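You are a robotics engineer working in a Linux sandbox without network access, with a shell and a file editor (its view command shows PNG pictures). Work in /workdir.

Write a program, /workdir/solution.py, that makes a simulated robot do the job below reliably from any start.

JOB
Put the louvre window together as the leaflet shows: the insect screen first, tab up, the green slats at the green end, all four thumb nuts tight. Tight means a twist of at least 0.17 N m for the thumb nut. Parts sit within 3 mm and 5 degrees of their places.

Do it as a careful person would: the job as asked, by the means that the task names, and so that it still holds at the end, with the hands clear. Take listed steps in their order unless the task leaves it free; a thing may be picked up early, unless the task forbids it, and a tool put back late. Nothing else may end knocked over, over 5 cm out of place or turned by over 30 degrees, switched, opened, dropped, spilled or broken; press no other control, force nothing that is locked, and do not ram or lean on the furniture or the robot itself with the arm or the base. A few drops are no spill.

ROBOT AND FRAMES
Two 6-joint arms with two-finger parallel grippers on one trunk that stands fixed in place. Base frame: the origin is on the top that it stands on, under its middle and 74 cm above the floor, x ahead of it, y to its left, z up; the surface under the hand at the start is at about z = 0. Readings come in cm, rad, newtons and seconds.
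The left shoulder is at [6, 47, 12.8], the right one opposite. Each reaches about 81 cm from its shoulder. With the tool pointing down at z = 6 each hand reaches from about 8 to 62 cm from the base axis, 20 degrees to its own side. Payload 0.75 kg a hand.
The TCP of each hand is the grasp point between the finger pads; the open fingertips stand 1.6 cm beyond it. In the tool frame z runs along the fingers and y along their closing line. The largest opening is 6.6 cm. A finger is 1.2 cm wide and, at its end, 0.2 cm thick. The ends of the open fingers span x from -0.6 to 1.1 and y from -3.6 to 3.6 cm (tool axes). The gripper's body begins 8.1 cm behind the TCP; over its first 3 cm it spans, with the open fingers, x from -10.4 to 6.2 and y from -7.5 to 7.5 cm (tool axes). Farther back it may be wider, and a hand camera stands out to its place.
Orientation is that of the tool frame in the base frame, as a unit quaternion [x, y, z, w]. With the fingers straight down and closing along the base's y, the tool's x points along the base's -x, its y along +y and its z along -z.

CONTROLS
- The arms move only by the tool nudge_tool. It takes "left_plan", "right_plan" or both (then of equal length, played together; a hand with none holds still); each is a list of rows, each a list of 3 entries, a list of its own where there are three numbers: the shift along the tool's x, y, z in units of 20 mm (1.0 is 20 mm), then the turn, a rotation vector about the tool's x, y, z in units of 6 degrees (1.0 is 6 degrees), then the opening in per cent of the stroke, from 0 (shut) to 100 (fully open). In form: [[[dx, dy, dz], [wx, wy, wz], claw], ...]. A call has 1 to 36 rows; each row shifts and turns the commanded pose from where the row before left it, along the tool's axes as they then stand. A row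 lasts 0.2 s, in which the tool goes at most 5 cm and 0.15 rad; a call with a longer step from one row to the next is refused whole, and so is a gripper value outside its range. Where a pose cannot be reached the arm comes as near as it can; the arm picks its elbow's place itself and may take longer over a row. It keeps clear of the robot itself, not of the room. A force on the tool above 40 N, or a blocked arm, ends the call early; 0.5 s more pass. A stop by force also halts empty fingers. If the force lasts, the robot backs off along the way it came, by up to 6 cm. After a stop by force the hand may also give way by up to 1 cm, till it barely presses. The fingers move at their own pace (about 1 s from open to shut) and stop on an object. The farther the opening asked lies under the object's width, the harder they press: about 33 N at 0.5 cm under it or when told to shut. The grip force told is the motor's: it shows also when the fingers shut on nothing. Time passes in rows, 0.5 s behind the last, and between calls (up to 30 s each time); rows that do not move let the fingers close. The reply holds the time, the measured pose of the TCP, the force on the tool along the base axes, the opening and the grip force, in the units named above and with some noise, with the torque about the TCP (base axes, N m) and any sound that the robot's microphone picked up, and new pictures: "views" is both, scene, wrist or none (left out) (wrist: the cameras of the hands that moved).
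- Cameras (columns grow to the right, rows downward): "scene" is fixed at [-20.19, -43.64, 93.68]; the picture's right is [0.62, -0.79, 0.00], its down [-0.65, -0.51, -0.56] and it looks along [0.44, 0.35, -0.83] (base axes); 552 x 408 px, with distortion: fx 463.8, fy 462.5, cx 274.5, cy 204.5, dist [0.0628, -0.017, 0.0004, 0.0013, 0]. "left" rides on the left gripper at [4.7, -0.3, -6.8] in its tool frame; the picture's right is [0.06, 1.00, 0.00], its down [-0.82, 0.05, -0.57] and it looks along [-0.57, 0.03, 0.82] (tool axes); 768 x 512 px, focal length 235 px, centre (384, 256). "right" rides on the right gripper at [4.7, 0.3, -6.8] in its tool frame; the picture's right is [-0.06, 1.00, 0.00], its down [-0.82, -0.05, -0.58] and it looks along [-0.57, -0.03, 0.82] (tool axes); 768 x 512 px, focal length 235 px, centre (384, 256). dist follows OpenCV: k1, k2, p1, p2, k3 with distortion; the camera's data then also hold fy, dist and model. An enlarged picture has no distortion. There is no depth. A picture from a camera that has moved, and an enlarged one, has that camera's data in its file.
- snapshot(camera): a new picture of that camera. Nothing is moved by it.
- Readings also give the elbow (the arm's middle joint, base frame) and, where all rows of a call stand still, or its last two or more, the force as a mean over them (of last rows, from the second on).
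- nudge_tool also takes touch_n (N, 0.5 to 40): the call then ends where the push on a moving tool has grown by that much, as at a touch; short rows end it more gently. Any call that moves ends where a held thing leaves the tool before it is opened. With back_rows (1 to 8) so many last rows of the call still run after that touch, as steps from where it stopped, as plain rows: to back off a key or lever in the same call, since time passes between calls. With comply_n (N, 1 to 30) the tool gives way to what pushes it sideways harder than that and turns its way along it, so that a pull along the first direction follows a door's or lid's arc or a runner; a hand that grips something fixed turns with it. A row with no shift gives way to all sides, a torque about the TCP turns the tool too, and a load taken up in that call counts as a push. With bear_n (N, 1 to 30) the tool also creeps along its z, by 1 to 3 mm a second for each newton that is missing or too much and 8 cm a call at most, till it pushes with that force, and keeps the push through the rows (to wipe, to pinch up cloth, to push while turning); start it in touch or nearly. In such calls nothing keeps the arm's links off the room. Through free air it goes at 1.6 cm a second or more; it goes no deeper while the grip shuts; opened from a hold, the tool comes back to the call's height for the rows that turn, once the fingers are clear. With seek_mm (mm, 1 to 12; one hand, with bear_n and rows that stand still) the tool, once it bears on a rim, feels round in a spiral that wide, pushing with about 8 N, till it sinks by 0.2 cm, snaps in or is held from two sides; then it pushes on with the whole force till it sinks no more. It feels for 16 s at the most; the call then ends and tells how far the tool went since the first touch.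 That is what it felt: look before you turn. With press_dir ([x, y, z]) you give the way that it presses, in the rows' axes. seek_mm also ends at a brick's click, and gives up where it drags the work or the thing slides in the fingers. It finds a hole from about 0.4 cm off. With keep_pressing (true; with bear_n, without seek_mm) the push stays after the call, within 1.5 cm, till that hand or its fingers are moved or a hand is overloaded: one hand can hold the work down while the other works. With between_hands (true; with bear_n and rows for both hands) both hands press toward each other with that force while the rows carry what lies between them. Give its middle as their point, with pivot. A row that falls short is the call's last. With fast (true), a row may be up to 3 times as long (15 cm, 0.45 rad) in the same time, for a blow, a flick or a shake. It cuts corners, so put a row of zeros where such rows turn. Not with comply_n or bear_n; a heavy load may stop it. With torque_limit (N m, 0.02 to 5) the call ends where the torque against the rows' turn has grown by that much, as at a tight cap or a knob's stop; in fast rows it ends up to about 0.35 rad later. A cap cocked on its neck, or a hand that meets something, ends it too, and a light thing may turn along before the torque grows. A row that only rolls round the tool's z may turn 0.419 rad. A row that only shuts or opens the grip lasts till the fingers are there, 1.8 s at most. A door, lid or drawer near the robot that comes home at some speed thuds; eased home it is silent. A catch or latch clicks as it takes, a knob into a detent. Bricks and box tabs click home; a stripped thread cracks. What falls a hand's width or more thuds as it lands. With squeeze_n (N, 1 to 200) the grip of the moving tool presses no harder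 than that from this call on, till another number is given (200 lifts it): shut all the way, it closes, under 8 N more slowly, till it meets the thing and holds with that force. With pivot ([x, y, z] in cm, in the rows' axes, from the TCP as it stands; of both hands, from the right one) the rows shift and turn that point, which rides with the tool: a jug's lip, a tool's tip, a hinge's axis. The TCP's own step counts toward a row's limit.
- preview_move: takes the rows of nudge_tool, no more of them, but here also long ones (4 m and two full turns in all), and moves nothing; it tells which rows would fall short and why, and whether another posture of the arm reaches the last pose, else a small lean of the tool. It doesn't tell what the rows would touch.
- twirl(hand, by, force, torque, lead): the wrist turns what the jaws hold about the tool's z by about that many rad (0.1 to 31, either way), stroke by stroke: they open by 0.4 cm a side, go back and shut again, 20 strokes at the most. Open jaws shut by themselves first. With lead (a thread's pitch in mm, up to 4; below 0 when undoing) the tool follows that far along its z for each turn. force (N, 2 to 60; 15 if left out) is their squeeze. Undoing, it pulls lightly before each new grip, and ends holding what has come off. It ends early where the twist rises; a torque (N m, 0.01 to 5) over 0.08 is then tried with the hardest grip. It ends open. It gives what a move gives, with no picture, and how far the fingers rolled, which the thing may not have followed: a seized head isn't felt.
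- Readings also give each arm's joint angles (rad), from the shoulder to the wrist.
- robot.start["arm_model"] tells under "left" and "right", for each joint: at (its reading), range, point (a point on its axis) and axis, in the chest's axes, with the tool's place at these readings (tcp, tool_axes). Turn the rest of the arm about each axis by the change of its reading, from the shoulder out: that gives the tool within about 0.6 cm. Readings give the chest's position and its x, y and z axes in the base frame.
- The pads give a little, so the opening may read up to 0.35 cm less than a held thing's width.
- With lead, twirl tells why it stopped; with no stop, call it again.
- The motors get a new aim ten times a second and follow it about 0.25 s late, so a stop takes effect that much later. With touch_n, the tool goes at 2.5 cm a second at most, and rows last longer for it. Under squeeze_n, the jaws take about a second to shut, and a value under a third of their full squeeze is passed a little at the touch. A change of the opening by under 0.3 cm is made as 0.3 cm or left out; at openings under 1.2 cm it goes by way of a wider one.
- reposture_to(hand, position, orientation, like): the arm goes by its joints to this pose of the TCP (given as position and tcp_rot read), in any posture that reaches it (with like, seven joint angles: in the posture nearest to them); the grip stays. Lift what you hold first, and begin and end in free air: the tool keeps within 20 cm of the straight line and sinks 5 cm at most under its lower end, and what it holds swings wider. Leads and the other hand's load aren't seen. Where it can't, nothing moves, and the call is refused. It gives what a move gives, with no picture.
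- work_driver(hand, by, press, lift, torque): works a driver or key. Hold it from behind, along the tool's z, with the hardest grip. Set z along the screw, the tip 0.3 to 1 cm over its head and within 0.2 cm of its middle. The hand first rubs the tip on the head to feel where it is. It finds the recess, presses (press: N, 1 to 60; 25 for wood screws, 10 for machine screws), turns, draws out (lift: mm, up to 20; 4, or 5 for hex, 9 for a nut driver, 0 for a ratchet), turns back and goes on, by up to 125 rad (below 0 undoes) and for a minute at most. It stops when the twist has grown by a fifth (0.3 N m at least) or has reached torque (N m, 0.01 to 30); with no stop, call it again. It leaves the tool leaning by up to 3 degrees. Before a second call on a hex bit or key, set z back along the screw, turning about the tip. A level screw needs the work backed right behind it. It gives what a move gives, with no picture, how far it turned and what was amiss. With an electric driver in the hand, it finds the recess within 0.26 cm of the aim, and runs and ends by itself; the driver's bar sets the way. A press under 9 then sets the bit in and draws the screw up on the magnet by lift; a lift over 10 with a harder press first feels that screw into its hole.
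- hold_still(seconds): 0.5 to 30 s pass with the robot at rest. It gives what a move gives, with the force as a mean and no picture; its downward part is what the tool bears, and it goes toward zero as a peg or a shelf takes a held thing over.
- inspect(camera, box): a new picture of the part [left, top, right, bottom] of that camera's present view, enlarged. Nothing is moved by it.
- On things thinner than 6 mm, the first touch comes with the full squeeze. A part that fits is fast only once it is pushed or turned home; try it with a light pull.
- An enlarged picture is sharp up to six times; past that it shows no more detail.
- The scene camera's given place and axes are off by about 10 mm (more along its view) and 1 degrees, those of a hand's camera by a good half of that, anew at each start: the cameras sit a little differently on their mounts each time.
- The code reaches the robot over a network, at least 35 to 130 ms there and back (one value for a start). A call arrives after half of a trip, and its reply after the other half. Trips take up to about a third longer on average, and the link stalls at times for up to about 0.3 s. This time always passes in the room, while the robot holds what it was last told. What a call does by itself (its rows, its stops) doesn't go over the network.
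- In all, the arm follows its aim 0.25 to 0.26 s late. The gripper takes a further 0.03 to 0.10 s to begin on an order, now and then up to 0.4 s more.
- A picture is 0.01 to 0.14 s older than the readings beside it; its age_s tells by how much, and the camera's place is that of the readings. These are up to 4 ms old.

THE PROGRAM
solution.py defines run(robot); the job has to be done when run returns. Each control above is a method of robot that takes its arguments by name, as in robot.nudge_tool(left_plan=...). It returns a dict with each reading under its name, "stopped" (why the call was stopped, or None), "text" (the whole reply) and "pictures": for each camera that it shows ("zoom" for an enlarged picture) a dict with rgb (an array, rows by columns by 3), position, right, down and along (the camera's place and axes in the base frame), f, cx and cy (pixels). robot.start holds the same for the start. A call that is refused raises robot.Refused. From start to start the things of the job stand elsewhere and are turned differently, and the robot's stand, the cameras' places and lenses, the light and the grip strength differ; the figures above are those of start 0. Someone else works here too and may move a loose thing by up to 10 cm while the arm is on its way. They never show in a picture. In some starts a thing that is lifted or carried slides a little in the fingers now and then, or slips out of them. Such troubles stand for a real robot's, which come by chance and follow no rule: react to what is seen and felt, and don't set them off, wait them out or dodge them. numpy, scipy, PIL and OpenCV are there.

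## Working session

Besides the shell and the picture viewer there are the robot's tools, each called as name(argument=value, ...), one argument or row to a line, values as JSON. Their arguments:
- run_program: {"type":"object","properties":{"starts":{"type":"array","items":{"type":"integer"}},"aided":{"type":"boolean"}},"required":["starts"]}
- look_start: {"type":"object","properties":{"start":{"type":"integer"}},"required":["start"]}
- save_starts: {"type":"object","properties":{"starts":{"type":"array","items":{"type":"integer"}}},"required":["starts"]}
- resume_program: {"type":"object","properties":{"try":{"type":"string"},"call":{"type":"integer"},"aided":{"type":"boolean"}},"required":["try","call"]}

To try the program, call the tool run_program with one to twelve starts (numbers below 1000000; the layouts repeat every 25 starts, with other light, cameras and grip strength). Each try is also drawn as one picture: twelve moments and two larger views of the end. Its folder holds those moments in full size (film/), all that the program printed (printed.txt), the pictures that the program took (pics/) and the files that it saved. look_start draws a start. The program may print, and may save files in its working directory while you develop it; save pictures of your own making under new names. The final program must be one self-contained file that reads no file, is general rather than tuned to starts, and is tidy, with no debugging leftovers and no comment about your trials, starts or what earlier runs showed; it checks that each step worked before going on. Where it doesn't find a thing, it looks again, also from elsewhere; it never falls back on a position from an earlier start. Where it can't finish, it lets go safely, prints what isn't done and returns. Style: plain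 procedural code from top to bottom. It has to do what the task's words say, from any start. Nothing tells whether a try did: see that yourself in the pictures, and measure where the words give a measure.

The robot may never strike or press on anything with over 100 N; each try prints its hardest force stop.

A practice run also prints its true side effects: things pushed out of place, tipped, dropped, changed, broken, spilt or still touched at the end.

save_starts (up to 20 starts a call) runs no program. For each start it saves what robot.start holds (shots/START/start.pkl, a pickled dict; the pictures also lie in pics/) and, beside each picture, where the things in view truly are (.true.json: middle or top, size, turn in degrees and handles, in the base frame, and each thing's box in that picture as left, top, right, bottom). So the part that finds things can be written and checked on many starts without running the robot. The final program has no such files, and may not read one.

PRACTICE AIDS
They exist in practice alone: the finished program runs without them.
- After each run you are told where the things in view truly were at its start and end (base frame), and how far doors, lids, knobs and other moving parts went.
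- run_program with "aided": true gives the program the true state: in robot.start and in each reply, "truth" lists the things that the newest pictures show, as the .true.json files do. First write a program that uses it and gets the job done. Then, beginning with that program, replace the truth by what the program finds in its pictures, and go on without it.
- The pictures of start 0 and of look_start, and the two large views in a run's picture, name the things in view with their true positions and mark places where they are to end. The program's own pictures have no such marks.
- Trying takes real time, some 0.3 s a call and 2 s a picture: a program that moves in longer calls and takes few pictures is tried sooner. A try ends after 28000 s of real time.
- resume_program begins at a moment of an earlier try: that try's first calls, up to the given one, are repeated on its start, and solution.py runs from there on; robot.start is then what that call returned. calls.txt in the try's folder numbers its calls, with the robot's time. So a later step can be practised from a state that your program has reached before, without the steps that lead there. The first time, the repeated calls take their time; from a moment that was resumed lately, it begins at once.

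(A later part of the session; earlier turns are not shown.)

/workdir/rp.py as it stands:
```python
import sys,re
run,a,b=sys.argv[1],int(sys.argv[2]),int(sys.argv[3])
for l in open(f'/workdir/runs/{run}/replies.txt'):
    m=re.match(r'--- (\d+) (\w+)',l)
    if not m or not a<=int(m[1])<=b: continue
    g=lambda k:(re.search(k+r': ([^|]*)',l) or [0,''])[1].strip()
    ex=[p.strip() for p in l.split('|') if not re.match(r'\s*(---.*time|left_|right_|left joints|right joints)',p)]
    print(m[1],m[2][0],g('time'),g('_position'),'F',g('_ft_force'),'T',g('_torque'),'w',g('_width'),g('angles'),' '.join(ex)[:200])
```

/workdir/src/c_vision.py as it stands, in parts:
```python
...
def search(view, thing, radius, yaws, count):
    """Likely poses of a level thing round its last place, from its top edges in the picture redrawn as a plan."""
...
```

View /workdir/runs/056_start66/film.png

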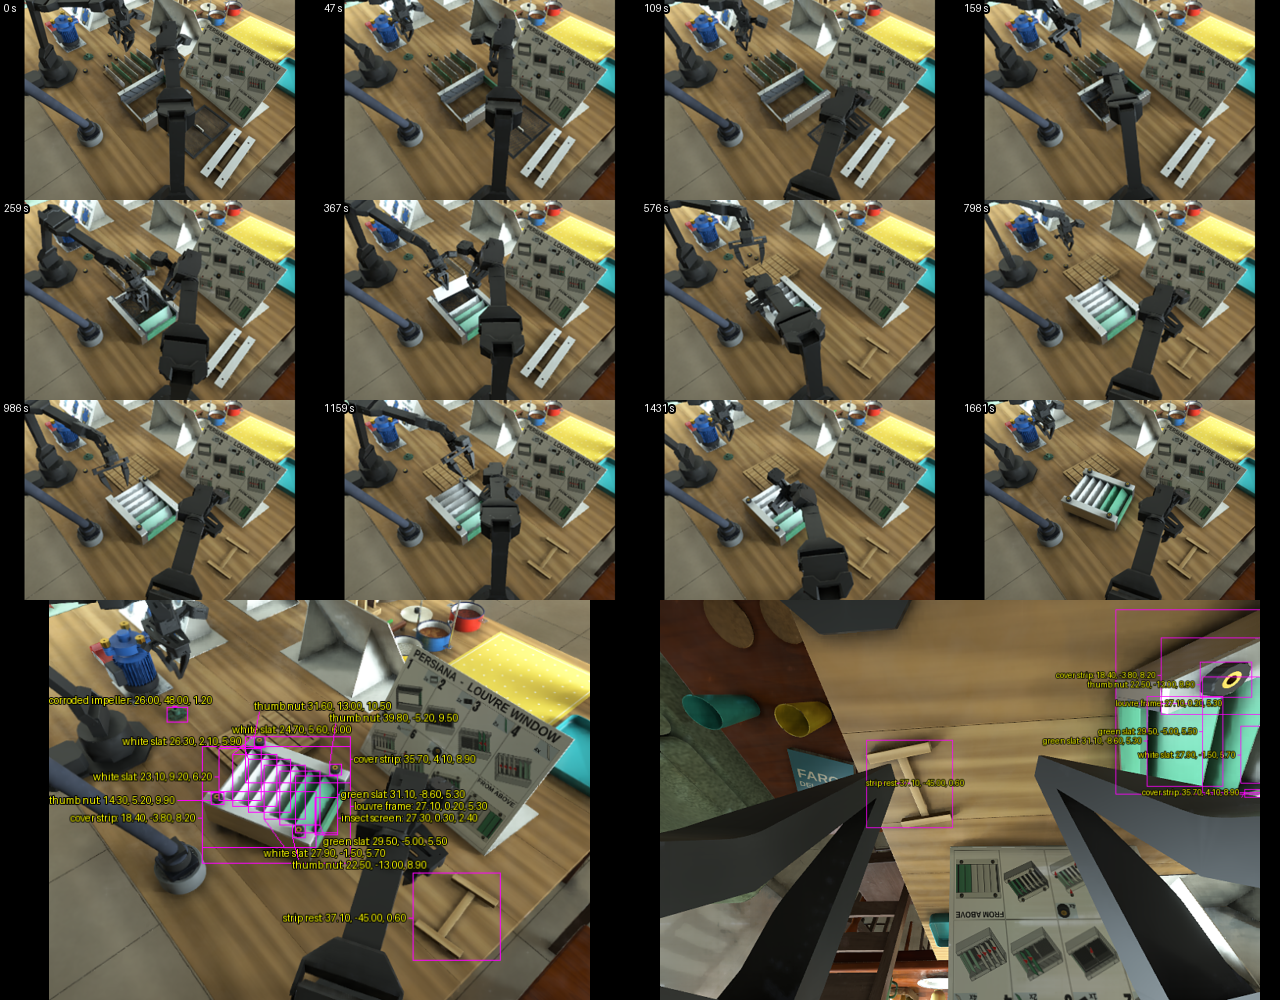

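```bash
cd /workdir; ls runs/056_start66/o | grep "^06[2-9].*jpg\|^07[0-2].*jpg"; python3 - <<'E'
import cv2,glob,numpy as np
fs=sorted(glob.glob('/workdir/runs/056_start66/o/0631_*.jpg'))[:1]+sorted(glob.glob('/workdir/runs/056_start66/o/0693_*.jpg'))[:1]
cv2.imwrite('/workdir/v/a.png',np.vstack([cv2.imread(f) for f in fs]))
E
```

```text
0625_2.jpg
0631_3.jpg
0693_4.jpg
0703_5.jpg
0717_6.jpg
0720_7.jpg
0727_8.jpg
```

View /workdir/v/a.png

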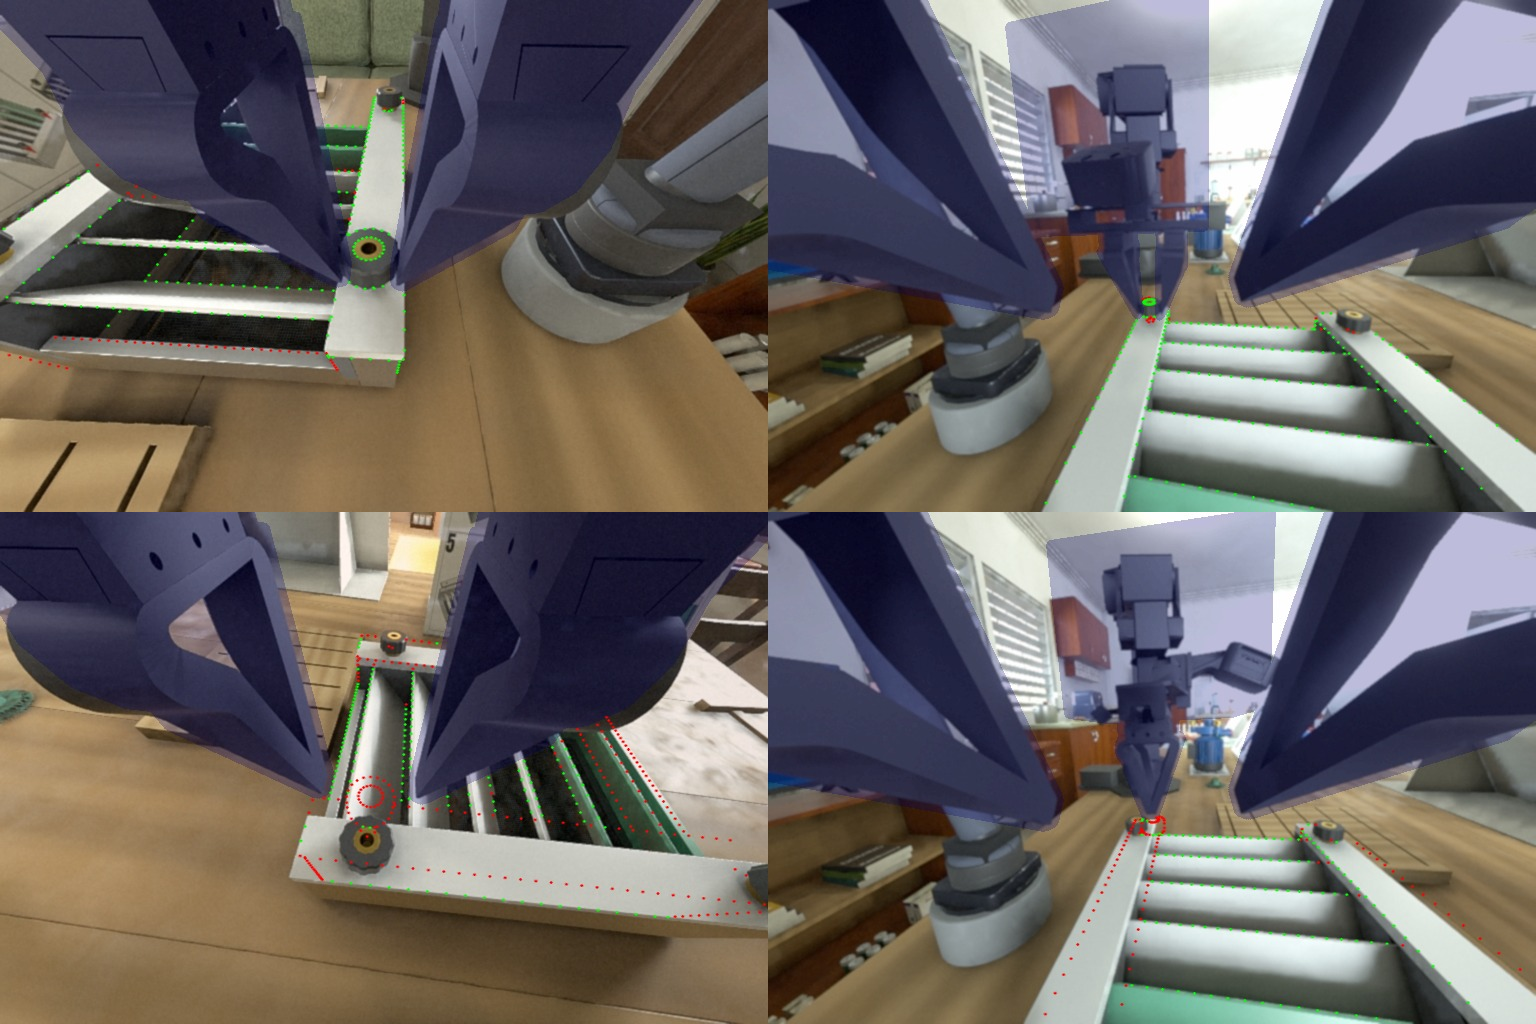

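```bash
cd /workdir; grep -h "pressed\|bearing\|dragged" runs/056_start60/log.txt | head -20; python3 - <<'E'
import glob,re,numpy as np
for d in sorted(glob.glob('/workdir/runs/056_*')+glob.glob('/workdir/runs/048_*')):
    L=open(d+'/log.txt').read().split('\n');free=[];out=[];last=None;zs=[];fz=[]
    for i,l in enumerate(L):
        if ' stroke ' in l and 'STOP' not in L[i-1]: free.append(float(l.split()[-1][:-1]))
        if ' twist ' in l: last=re.search(r'\((.*?)\)',l)[1];z=float(re.search(r'\[(.*?)\]',l)[1].split()[2])
        if 'nut done' in l:
            out.append(last);f=float(re.search(r'frame \[(.*?)\]',L[i-1])[1].split()[2]);zs.append(round(z-f-9.6,2))
    if free: print(d[-7:],'free %.2f±%.2f max %.2f'%(np.mean(free),np.std(free),max(free)),out,zs)
E
```

```text
 175  369.7   bearing [-0.39 -0.29 0.19] (1.40 -2.00 3.30)
 176  374.5   dragged [-0.63 6.97 0.60] (5.20 -7.20 6.20)
 185  393.2   pressed [-0.65 0.10 0.69] (-2.40 2.70 17.40)
 187  396.5   pressed [-0.53 0.11 0.68] (0.90 -0.70 4.30)
 292  592.2   pressed [-0.10 0.29 0.24] (0.30 -0.90 2.10)
 294  595.8   pressed [-0.10 0.11 1.09] (-4.00 -0.10 4.10)
start14 free 0.03±0.02 max 0.06 ['0.28 0.28 0.12 0.21 0.27 0.17 0.17 0.24', '0.33 0.12 0.13 0.33 0.25 0.24 0.26 0.14', '0.25 0.28 0.13 0.22 0.24 0.13 0.27 0.33', '0.30 0.25 0.13 0.26 0.29 0.18 0.19 0.25'] [0.5, 0.46, 0.38, 0.53]
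_start2 free 0.04±0.02 max 0.09 ['0.29 0.40', '0.36', '0.32 0.46', '0.30 0.10 0.35'] [0.55, 0.51, 0.4, 0.38]
start25 free 0.03±0.03 max 0.08 ['0.40', '0.19 0.32 0.43', '0.34 0.57', '0.26 0.27 0.22 0.43'] [0.49, 0.54, 0.51, 0.46]
start26 free 0.03±0.02 max 0.06 ['0.24 0.18 0.35', '0.34 0.32 0.16 0.27 0.42', '0.31 0.45', '0.35'] [0.48, 0.31, 0.41, 0.6]
start29 free 0.03±0.02 max 0.07 ['0.29 0.23 0.28 0.44', '0.26 0.34 0.44', '0.30 0.46', '0.29 0.42'] [0.6, 0.69, 0.63, 0.61]
_start3 free 0.04±0.02 max 0.08 ['0.33 0.26 0.29 0.48', '0.39', '0.29 0.45', '0.36'] [0.35, 0.43, 0.58, 0.52]
start30 free 0.03±0.02 max 0.06 ['0.28 0.44', '0.37', '0.13 0.29 0.40', '0.34 0.41'] [0.46, 0.47, 0.48, 0.71]
start33 free 0.03±0.02 max 0.08 ['0.24 0.11 0.12 0.25 0.18 0.06 0.26 0.07', '0.30 0.22 0.02 0.26 0.19 0.21 0.26 0.28', '0.30 0.13 0.19 0.27 0.15 0.17 0.35', '0.15 0.09 0.30 0.21 0.12 0.22 0.28 0.19'] [0.4, 0.4, 0.28, 0.56]
start37 free 0.03±0.02 max 0.06 ['0.39', '0.24 0.44', '0.26 0.24 0.38', '0.28 0.37'] [0.39, 0.31, 0.28, 0.69]
start38 free 0.03±0.02 max 0.08 ['0.32 0.26 0.18 0.32 0.38', '0.27 0.33 0.33 0.29 0.33 0.27 0.17 0.23', '0.13 0.24 0.32 0.33 0.16 0.36', '0.28 0.32 0.36'] [0.65, 0.39, 0.43, 0.3]
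_start6 free 0.03±0.02 max 0.07 ['0.33 0.41', '0.28 0.40', '0.26 0.33 0.47', '0.39'] [0.4, 0.63, 0.52, 0.49]
_start7 free 0.03±0.02 max 0.09 ['0.32 0.40', '0.37', '0.40', '0.30 0.41'] [0.62, 0.42, 0.29, 0.49]
start50 free 0.04±0.02 max 0.09 ['0.34 0.31 0.15 0.30 0.36', '0.27 0.39', '0.23 0.08 0.27 0.34 0.20 0.26 0.37', '0.21 0.26 0.37'] [0.41, 0.54, 0.32, 0.55]
start51 free 0.04±0.02 max 0.08 ['0.35', '0.23 0.29 0.34 0.51', '0.21 0.34 0.44', '0.27 0.33 0.43'] [0.5, 0.59, 0.38, 0.54]
start54 free 0.03±0.02 max 0.06 ['0.19 0.22 0.36', '0.31 0.34 0.26 0.16 0.38', '0.32 0.44', '0.40'] [0.24, 0.6, 0.42, 0.77]
start55 free 0.03±0.02 max 0.07 ['0.33 0.45', '0.41', '0.37', '0.35'] [0.46, 0.5, 0.51, 0.61]
start58 free 0.03±0.02 max 0.08 ['0.25 0.23 0.13 0.20 0.25 0.16 0.20 0.23', '0.34 0.23 0.12 0.30 0.15 0.18 0.30 0.22', '0.29 0.27 0.14 0.24 0.28 0.17 0.20 0.30', '0.27 0.06 0.03 0.34 0.26 0.20 0.20 0.25'] [0.33, 0.52, 0.48, 0.36]
start59 free 0.03±0.02 max 0.08 ['0.33 0.06 0.05 0.40', '0.36', '0.32 0.36', '0.38'] [0.14, 0.61, 0.45, 0.64]
start61 free 0.04±0.02 max 0.09 ['0.34 0.34 0.20 0.28 0.45', '0.36', '0.28 0.15 0.33 0.51', '0.27 0.43'] [0.49, 0.38, 0.65, 0.38]
start62 free 0.03±0.02 max 0.08 ['0.29 0.39', '0.33 0.33 0.24 0.24 0.34 0.26 0.22 0.34', '0.09 0.26 0.36', '0.39'] [0.41, 0.6, 0.58, 0.68]
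start63 free 0.03±0.02 max 0.09 ['0.35', '0.31 0.43', '0.34 0.43', '0.35'] [0.5, 0.5, 0.4, 0.43]
start66 free 0.03±0.02 max 0.07 ['0.21 0.36', '0.37', '0.44'] [0.63, 0.51, 0.53]
start70 free 0.03±0.03 max 0.09 ['0.26 0.36', '0.30 0.40', '0.27 0.35', '0.27 0.42'] [0.49, 0.51, 0.18, 0.76]
```

```bash
cd /workdir; sed -n '/^ 152/,/^ 251/p' runs/056_start60/log.txt | grep -v "tint\|  locate" | cut -c1-200; ls runs/056_start60/o | grep "^0[12][5-9].*jpg\|^02[0-3].*jpg"; python3 rp.py 056_start60 173 190 | cut -c1-120
```

```text
 152  320.4 NOTE lost slat [21.71 18.01 15.35] from [21.65 15.91 0.48]
 152  320.4 NOTE retry the slat slipped out of the fingers
 161  339.4 spot frame 286.55 ((0.67 521 [25.16 -9.92] -90.01) (0.67 521 [25.14 -9.91] -89.96) (0.67 521 [25.17 -9.92] -90.04))
 166  348.9 spot rack 175.45 ((0.85 319 [32.12 16.03] -89.78) (0.85 319 [32.12 16.02] -89.76) (0.85 319 [32.10 16.02] -89.69))
 172  359.6 NOTE located slat (0.74 232) [22.58 15.35 2.03] [-1.55 1.05 -89.79]
 172  359.6 left slat [14.05 29.23 18.25]
 175  369.7   bearing [-0.39 -0.29 0.19] (1.40 -2.00 3.30)
 176  374.5   dragged [-0.63 6.97 0.60] (5.20 -7.20 6.20)
 179  382.9 spot slat 62.70 ((0.54 114 [22.38 22.71] -91.60))
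 180  385.8   settle [0.10 0.09 0.20] [1.47 -2.69 -5.34 -2.68 5.06 3.33]
 181  388.4   settle [0.02 0.04 0.10] [1.59 -6.04 2.81 -0.17 -1.84 1.77]
 183  389.9 spot slat 62.70 ((0.43 111 [22.54 22.99] -91.73))
 183  389.9 gripped slat [-0.35 -0.27 0.33]
 185  393.2   pressed [-0.65 0.10 0.69] (-2.40 2.70 17.40)
 187  396.5   pressed [-0.53 0.11 0.68] (0.90 -0.70 4.30)
 188  400.2   width 0.25
 189  403.2 NOTE take again slat True (0.87 0.02)
 193  409.6 spot slat 62.70 ((0.54 114 [23.99 22.95] -94.96))
 194  412.5   settle [0.09 0.05 0.24] [0.96 -3.08 -6.63 -0.03 9.46 2.85]
 195  415.1   settle [0.14 0.02 0.09] [1.23 -2.83 -0.05 2.88 -3.24 -4.53]
 196  417.6   settle [0.01 0.09 0.13] [1.05 -0.88 -4.06 -5.06 4.53 6.06]
 198  419.2 spot slat 62.70 ((0.42 112 [24.32 23.05] -94.88))
 198  419.2 NOTE take again slat False (0.11 0.00)
 202  425.6 spot slat 62.70 ((0.56 114 [24.10 22.60] -94.87))
 203  428.4   settle [0.01 0.02 0.05] [2.20 1.36 -3.80 -4.72 5.83 3.81]
 205  430.0 spot slat 62.70 ((0.43 111 [24.32 22.81] -94.74))
 205  430.0 NOTE take again slat False (0.04 0.00)
 209  436.4 spot slat 62.70 ((0.55 114 [24.11 22.55] -94.95))
 210  439.3   settle [0.05 0.04 0.04] [1.53 0.49 -2.05 -1.60 0.62 2.65]
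 212  440.8 spot slat 62.70 ((0.43 111 [24.33 23.02] -94.90))
 212  440.8 NOTE take again slat False (0.65 0.00)
 213  442.7 NOTE retry the slat could not be gripped
 221  457.8 spot frame 287.65 ((0.67 521 [25.16 -9.92] -90.01) (0.67 521 [25.17 -9.91] -90.07) (0.67 521 [25.16 -9.92] -89.99))
 226  467.4 spot rack 173.80 ((0.85 325 [33.00 16.33] -94.86) (0.85 325 [33.02 16.34] -94.93) (0.85 325 [32.96 16.33] -94.89))
 232  478.2 NOTE located slat (0.75 231) [23.42 16.63 2.40] [120.64 -131.73 -1.53]
 232  478.2 left slat [12.47 30.34 19.27]
 232  478.2 NOTE retry the left hand has no way to [23.4 16.6  0.2]
 239  492.0 spot frame 288.20 ((0.67 521 [25.14 -9.90] -89.93) (0.66 521 [25.15 -9.88] -90.00) (0.66 521 [25.14 -9.90] -89.92))
 244  501.7 spot rack 175.45 ((0.84 321 [33.02 16.36] -94.93) (0.84 321 [33.02 16.37] -94.95) (0.60 310 [32.91 15.43] -95.02))
 250  512.4 NOTE located slat (0.75 231) [23.40 16.61 2.11] [1.12 1.59 84.91]
 250  512.4 left slat [13.97 30.31 19.25]
 250  512.4 STOP left stopped in row 15 (left hand): the force on the tool passed its limit at 46 N (the readings are from after the stop); the commanded pose is now the measured one
 251  519.6 NOTE retry the left hand was stopped on its way
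0161_6.jpg
0166_7.jpg
0172_8loc.jpg
0179_9.jpg
0183_0.jpg
0193_1.jpg
0198_2.jpg
0202_3.jpg
0205_4.jpg
0209_5.jpg
0212_6.jpg
0221_7.jpg
0226_8.jpg
0232_9loc.jpg
0239_0.jpg
0250_2loc.jpg
0259_3.jpg
0264_4.jpg
0270_5loc.jpg
0273_6.jpg
0276_7.jpg
0280_8.jpg
0283_9.jpg
0287_0.jpg
0290_1.jpg
173 l 366.8 [22.61, 15.58, 4.31] F [2.2, -0.7, 2.5] T [0.17, 0.15, -0.03] w 3.98 [1.077, 0.176, 0.0, 1.997, 0.016, 0.984
174 l 367.6 [22.66, 15.6, 4.24] F [1.6, -1.7, 0.2] T [0.01, 0.05, -0.02] w 3.96 [1.077, 0.178, 0.0, 1.997, 0.016, 0.983,
175 l 369.7 [22.82, 15.31, 3.95] F [1.4, -2.0, 3.3] T [0.06, 0.11, -0.07] w 3.98 [1.077, 0.183, 0.0, 2.002, 0.014, 0.953
176 l 374.5 [23.0, 22.57, 3.48] F [5.2, -7.2, 6.2] T [0.31, 0.26, -0.03] w 3.91 [0.951, 0.012, 0.0, 2.258, 0.024, 0.848,
177 l 381.4 [22.53, 27.92, 8.15] F [2.3, 0.2, 1.6] T [0.08, 0.05, -0.01] w 6.59 [0.846, -0.199, 0.0, 2.304, 0.014, 1.061
178 l 382.1 [22.45, 27.91, 8.14] F [0.2, 0.2, -1.9] T [-0.09, -0.04, 0.0] w 6.59 [0.846, -0.199, 0.0, 2.304, 0.016, 1.06
179 l 382.9 [22.46, 27.9, 8.15] F [0.1, -0.1, -0.7] T [-0.08, -0.06, -0.03] w 6.59 [0.848, -0.199, 0.0, 2.304, 0.016, 1.
180 l 385.8 [22.37, 27.35, 3.9] F [0.2, -0.4, 2.5] T [0.09, 0.07, -0.02] w 6.59 [0.866, -0.093, 0.0, 2.365, 0.017, 0.894
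181 l 388.4 [22.24, 27.44, 3.8] F [0.6, -0.1, 2.4] T [0.1, 0.09, -0.01] w 6.59 [0.866, -0.096, 0.0, 2.374, 0.019, 0.887,
182 l 389.2 [22.2, 27.41, 3.78] F [-0.1, -0.7, -0.6] T [0.05, 0.07, 0.0] w 6.59 [0.866, -0.096, 0.0, 2.374, 0.023, 0.887
183 l 389.9 [22.2, 27.42, 3.78] F [1.0, -0.5, -0.5] T [0.06, 0.06, 0.02] w 6.59 [0.866, -0.096, 0.0, 2.374, 0.023, 0.887
184 l 391.0 [22.21, 27.42, 3.78] F [0.2, -1.3, 0.3] T [0.1, 0.05, 0.0] w 6.59 [0.866, -0.096, 0.0, 2.374, 0.023, 0.887, 
185 l 393.2 [22.54, 27.1, 3.41] F [-2.4, 2.7, 17.4] T [0.12, -0.37, 0.14] w 6.54 [0.866, -0.086, 0.0, 2.379, 0.021, 0.85
186 l 394.3 [22.72, 27.1, 3.38] F [3.0, 2.2, 12.8] T [0.06, -0.33, 0.0] w 5.87 [0.862, -0.086, 0.0, 2.379, 0.017, 0.843,
187 l 396.5 [22.55, 27.22, 3.42] F [0.9, -0.7, 4.3] T [-0.05, -0.14, -0.01] w 5.87 [0.864, -0.086, 0.0, 2.379, 0.017, 0.
188 l 400.2 [22.3, 27.25, 3.38] F [-1.1, -0.2, 4.8] T [0.02, 0.06, -0.12] w 0.25 [0.871, -0.086, 0.0, 2.379, 0.019, 0.86
189 l 403.2 [22.18, 27.26, 3.45] F [-0.7, 0.2, -0.5] T [0.04, 0.08, 0.0] w 6.59 [0.873, -0.089, 0.0, 2.379, 0.017, 0.866
190 l 405.0 [22.32, 27.33, 7.62] F [0.1, -0.7, -2.7] T [-0.09, 0.0, 0.0] w 6.59 [0.869, -0.178, 0.0, 2.306, 0.014, 1.04,
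```

```bash
cd /workdir; python3 - <<'E'
import cv2,glob,numpy as np
d='/workdir/runs/056_start60/o/'
r=lambda n:cv2.imread(d+n+'.jpg')
cv2.imwrite('/workdir/v/a.png',np.vstack([r('0172_8loc'),np.hstack([r('0179_9'),r('0183_0')]),np.hstack([r('0193_1'),r('0198_2')])]))
E
```

```text
(no output)
```

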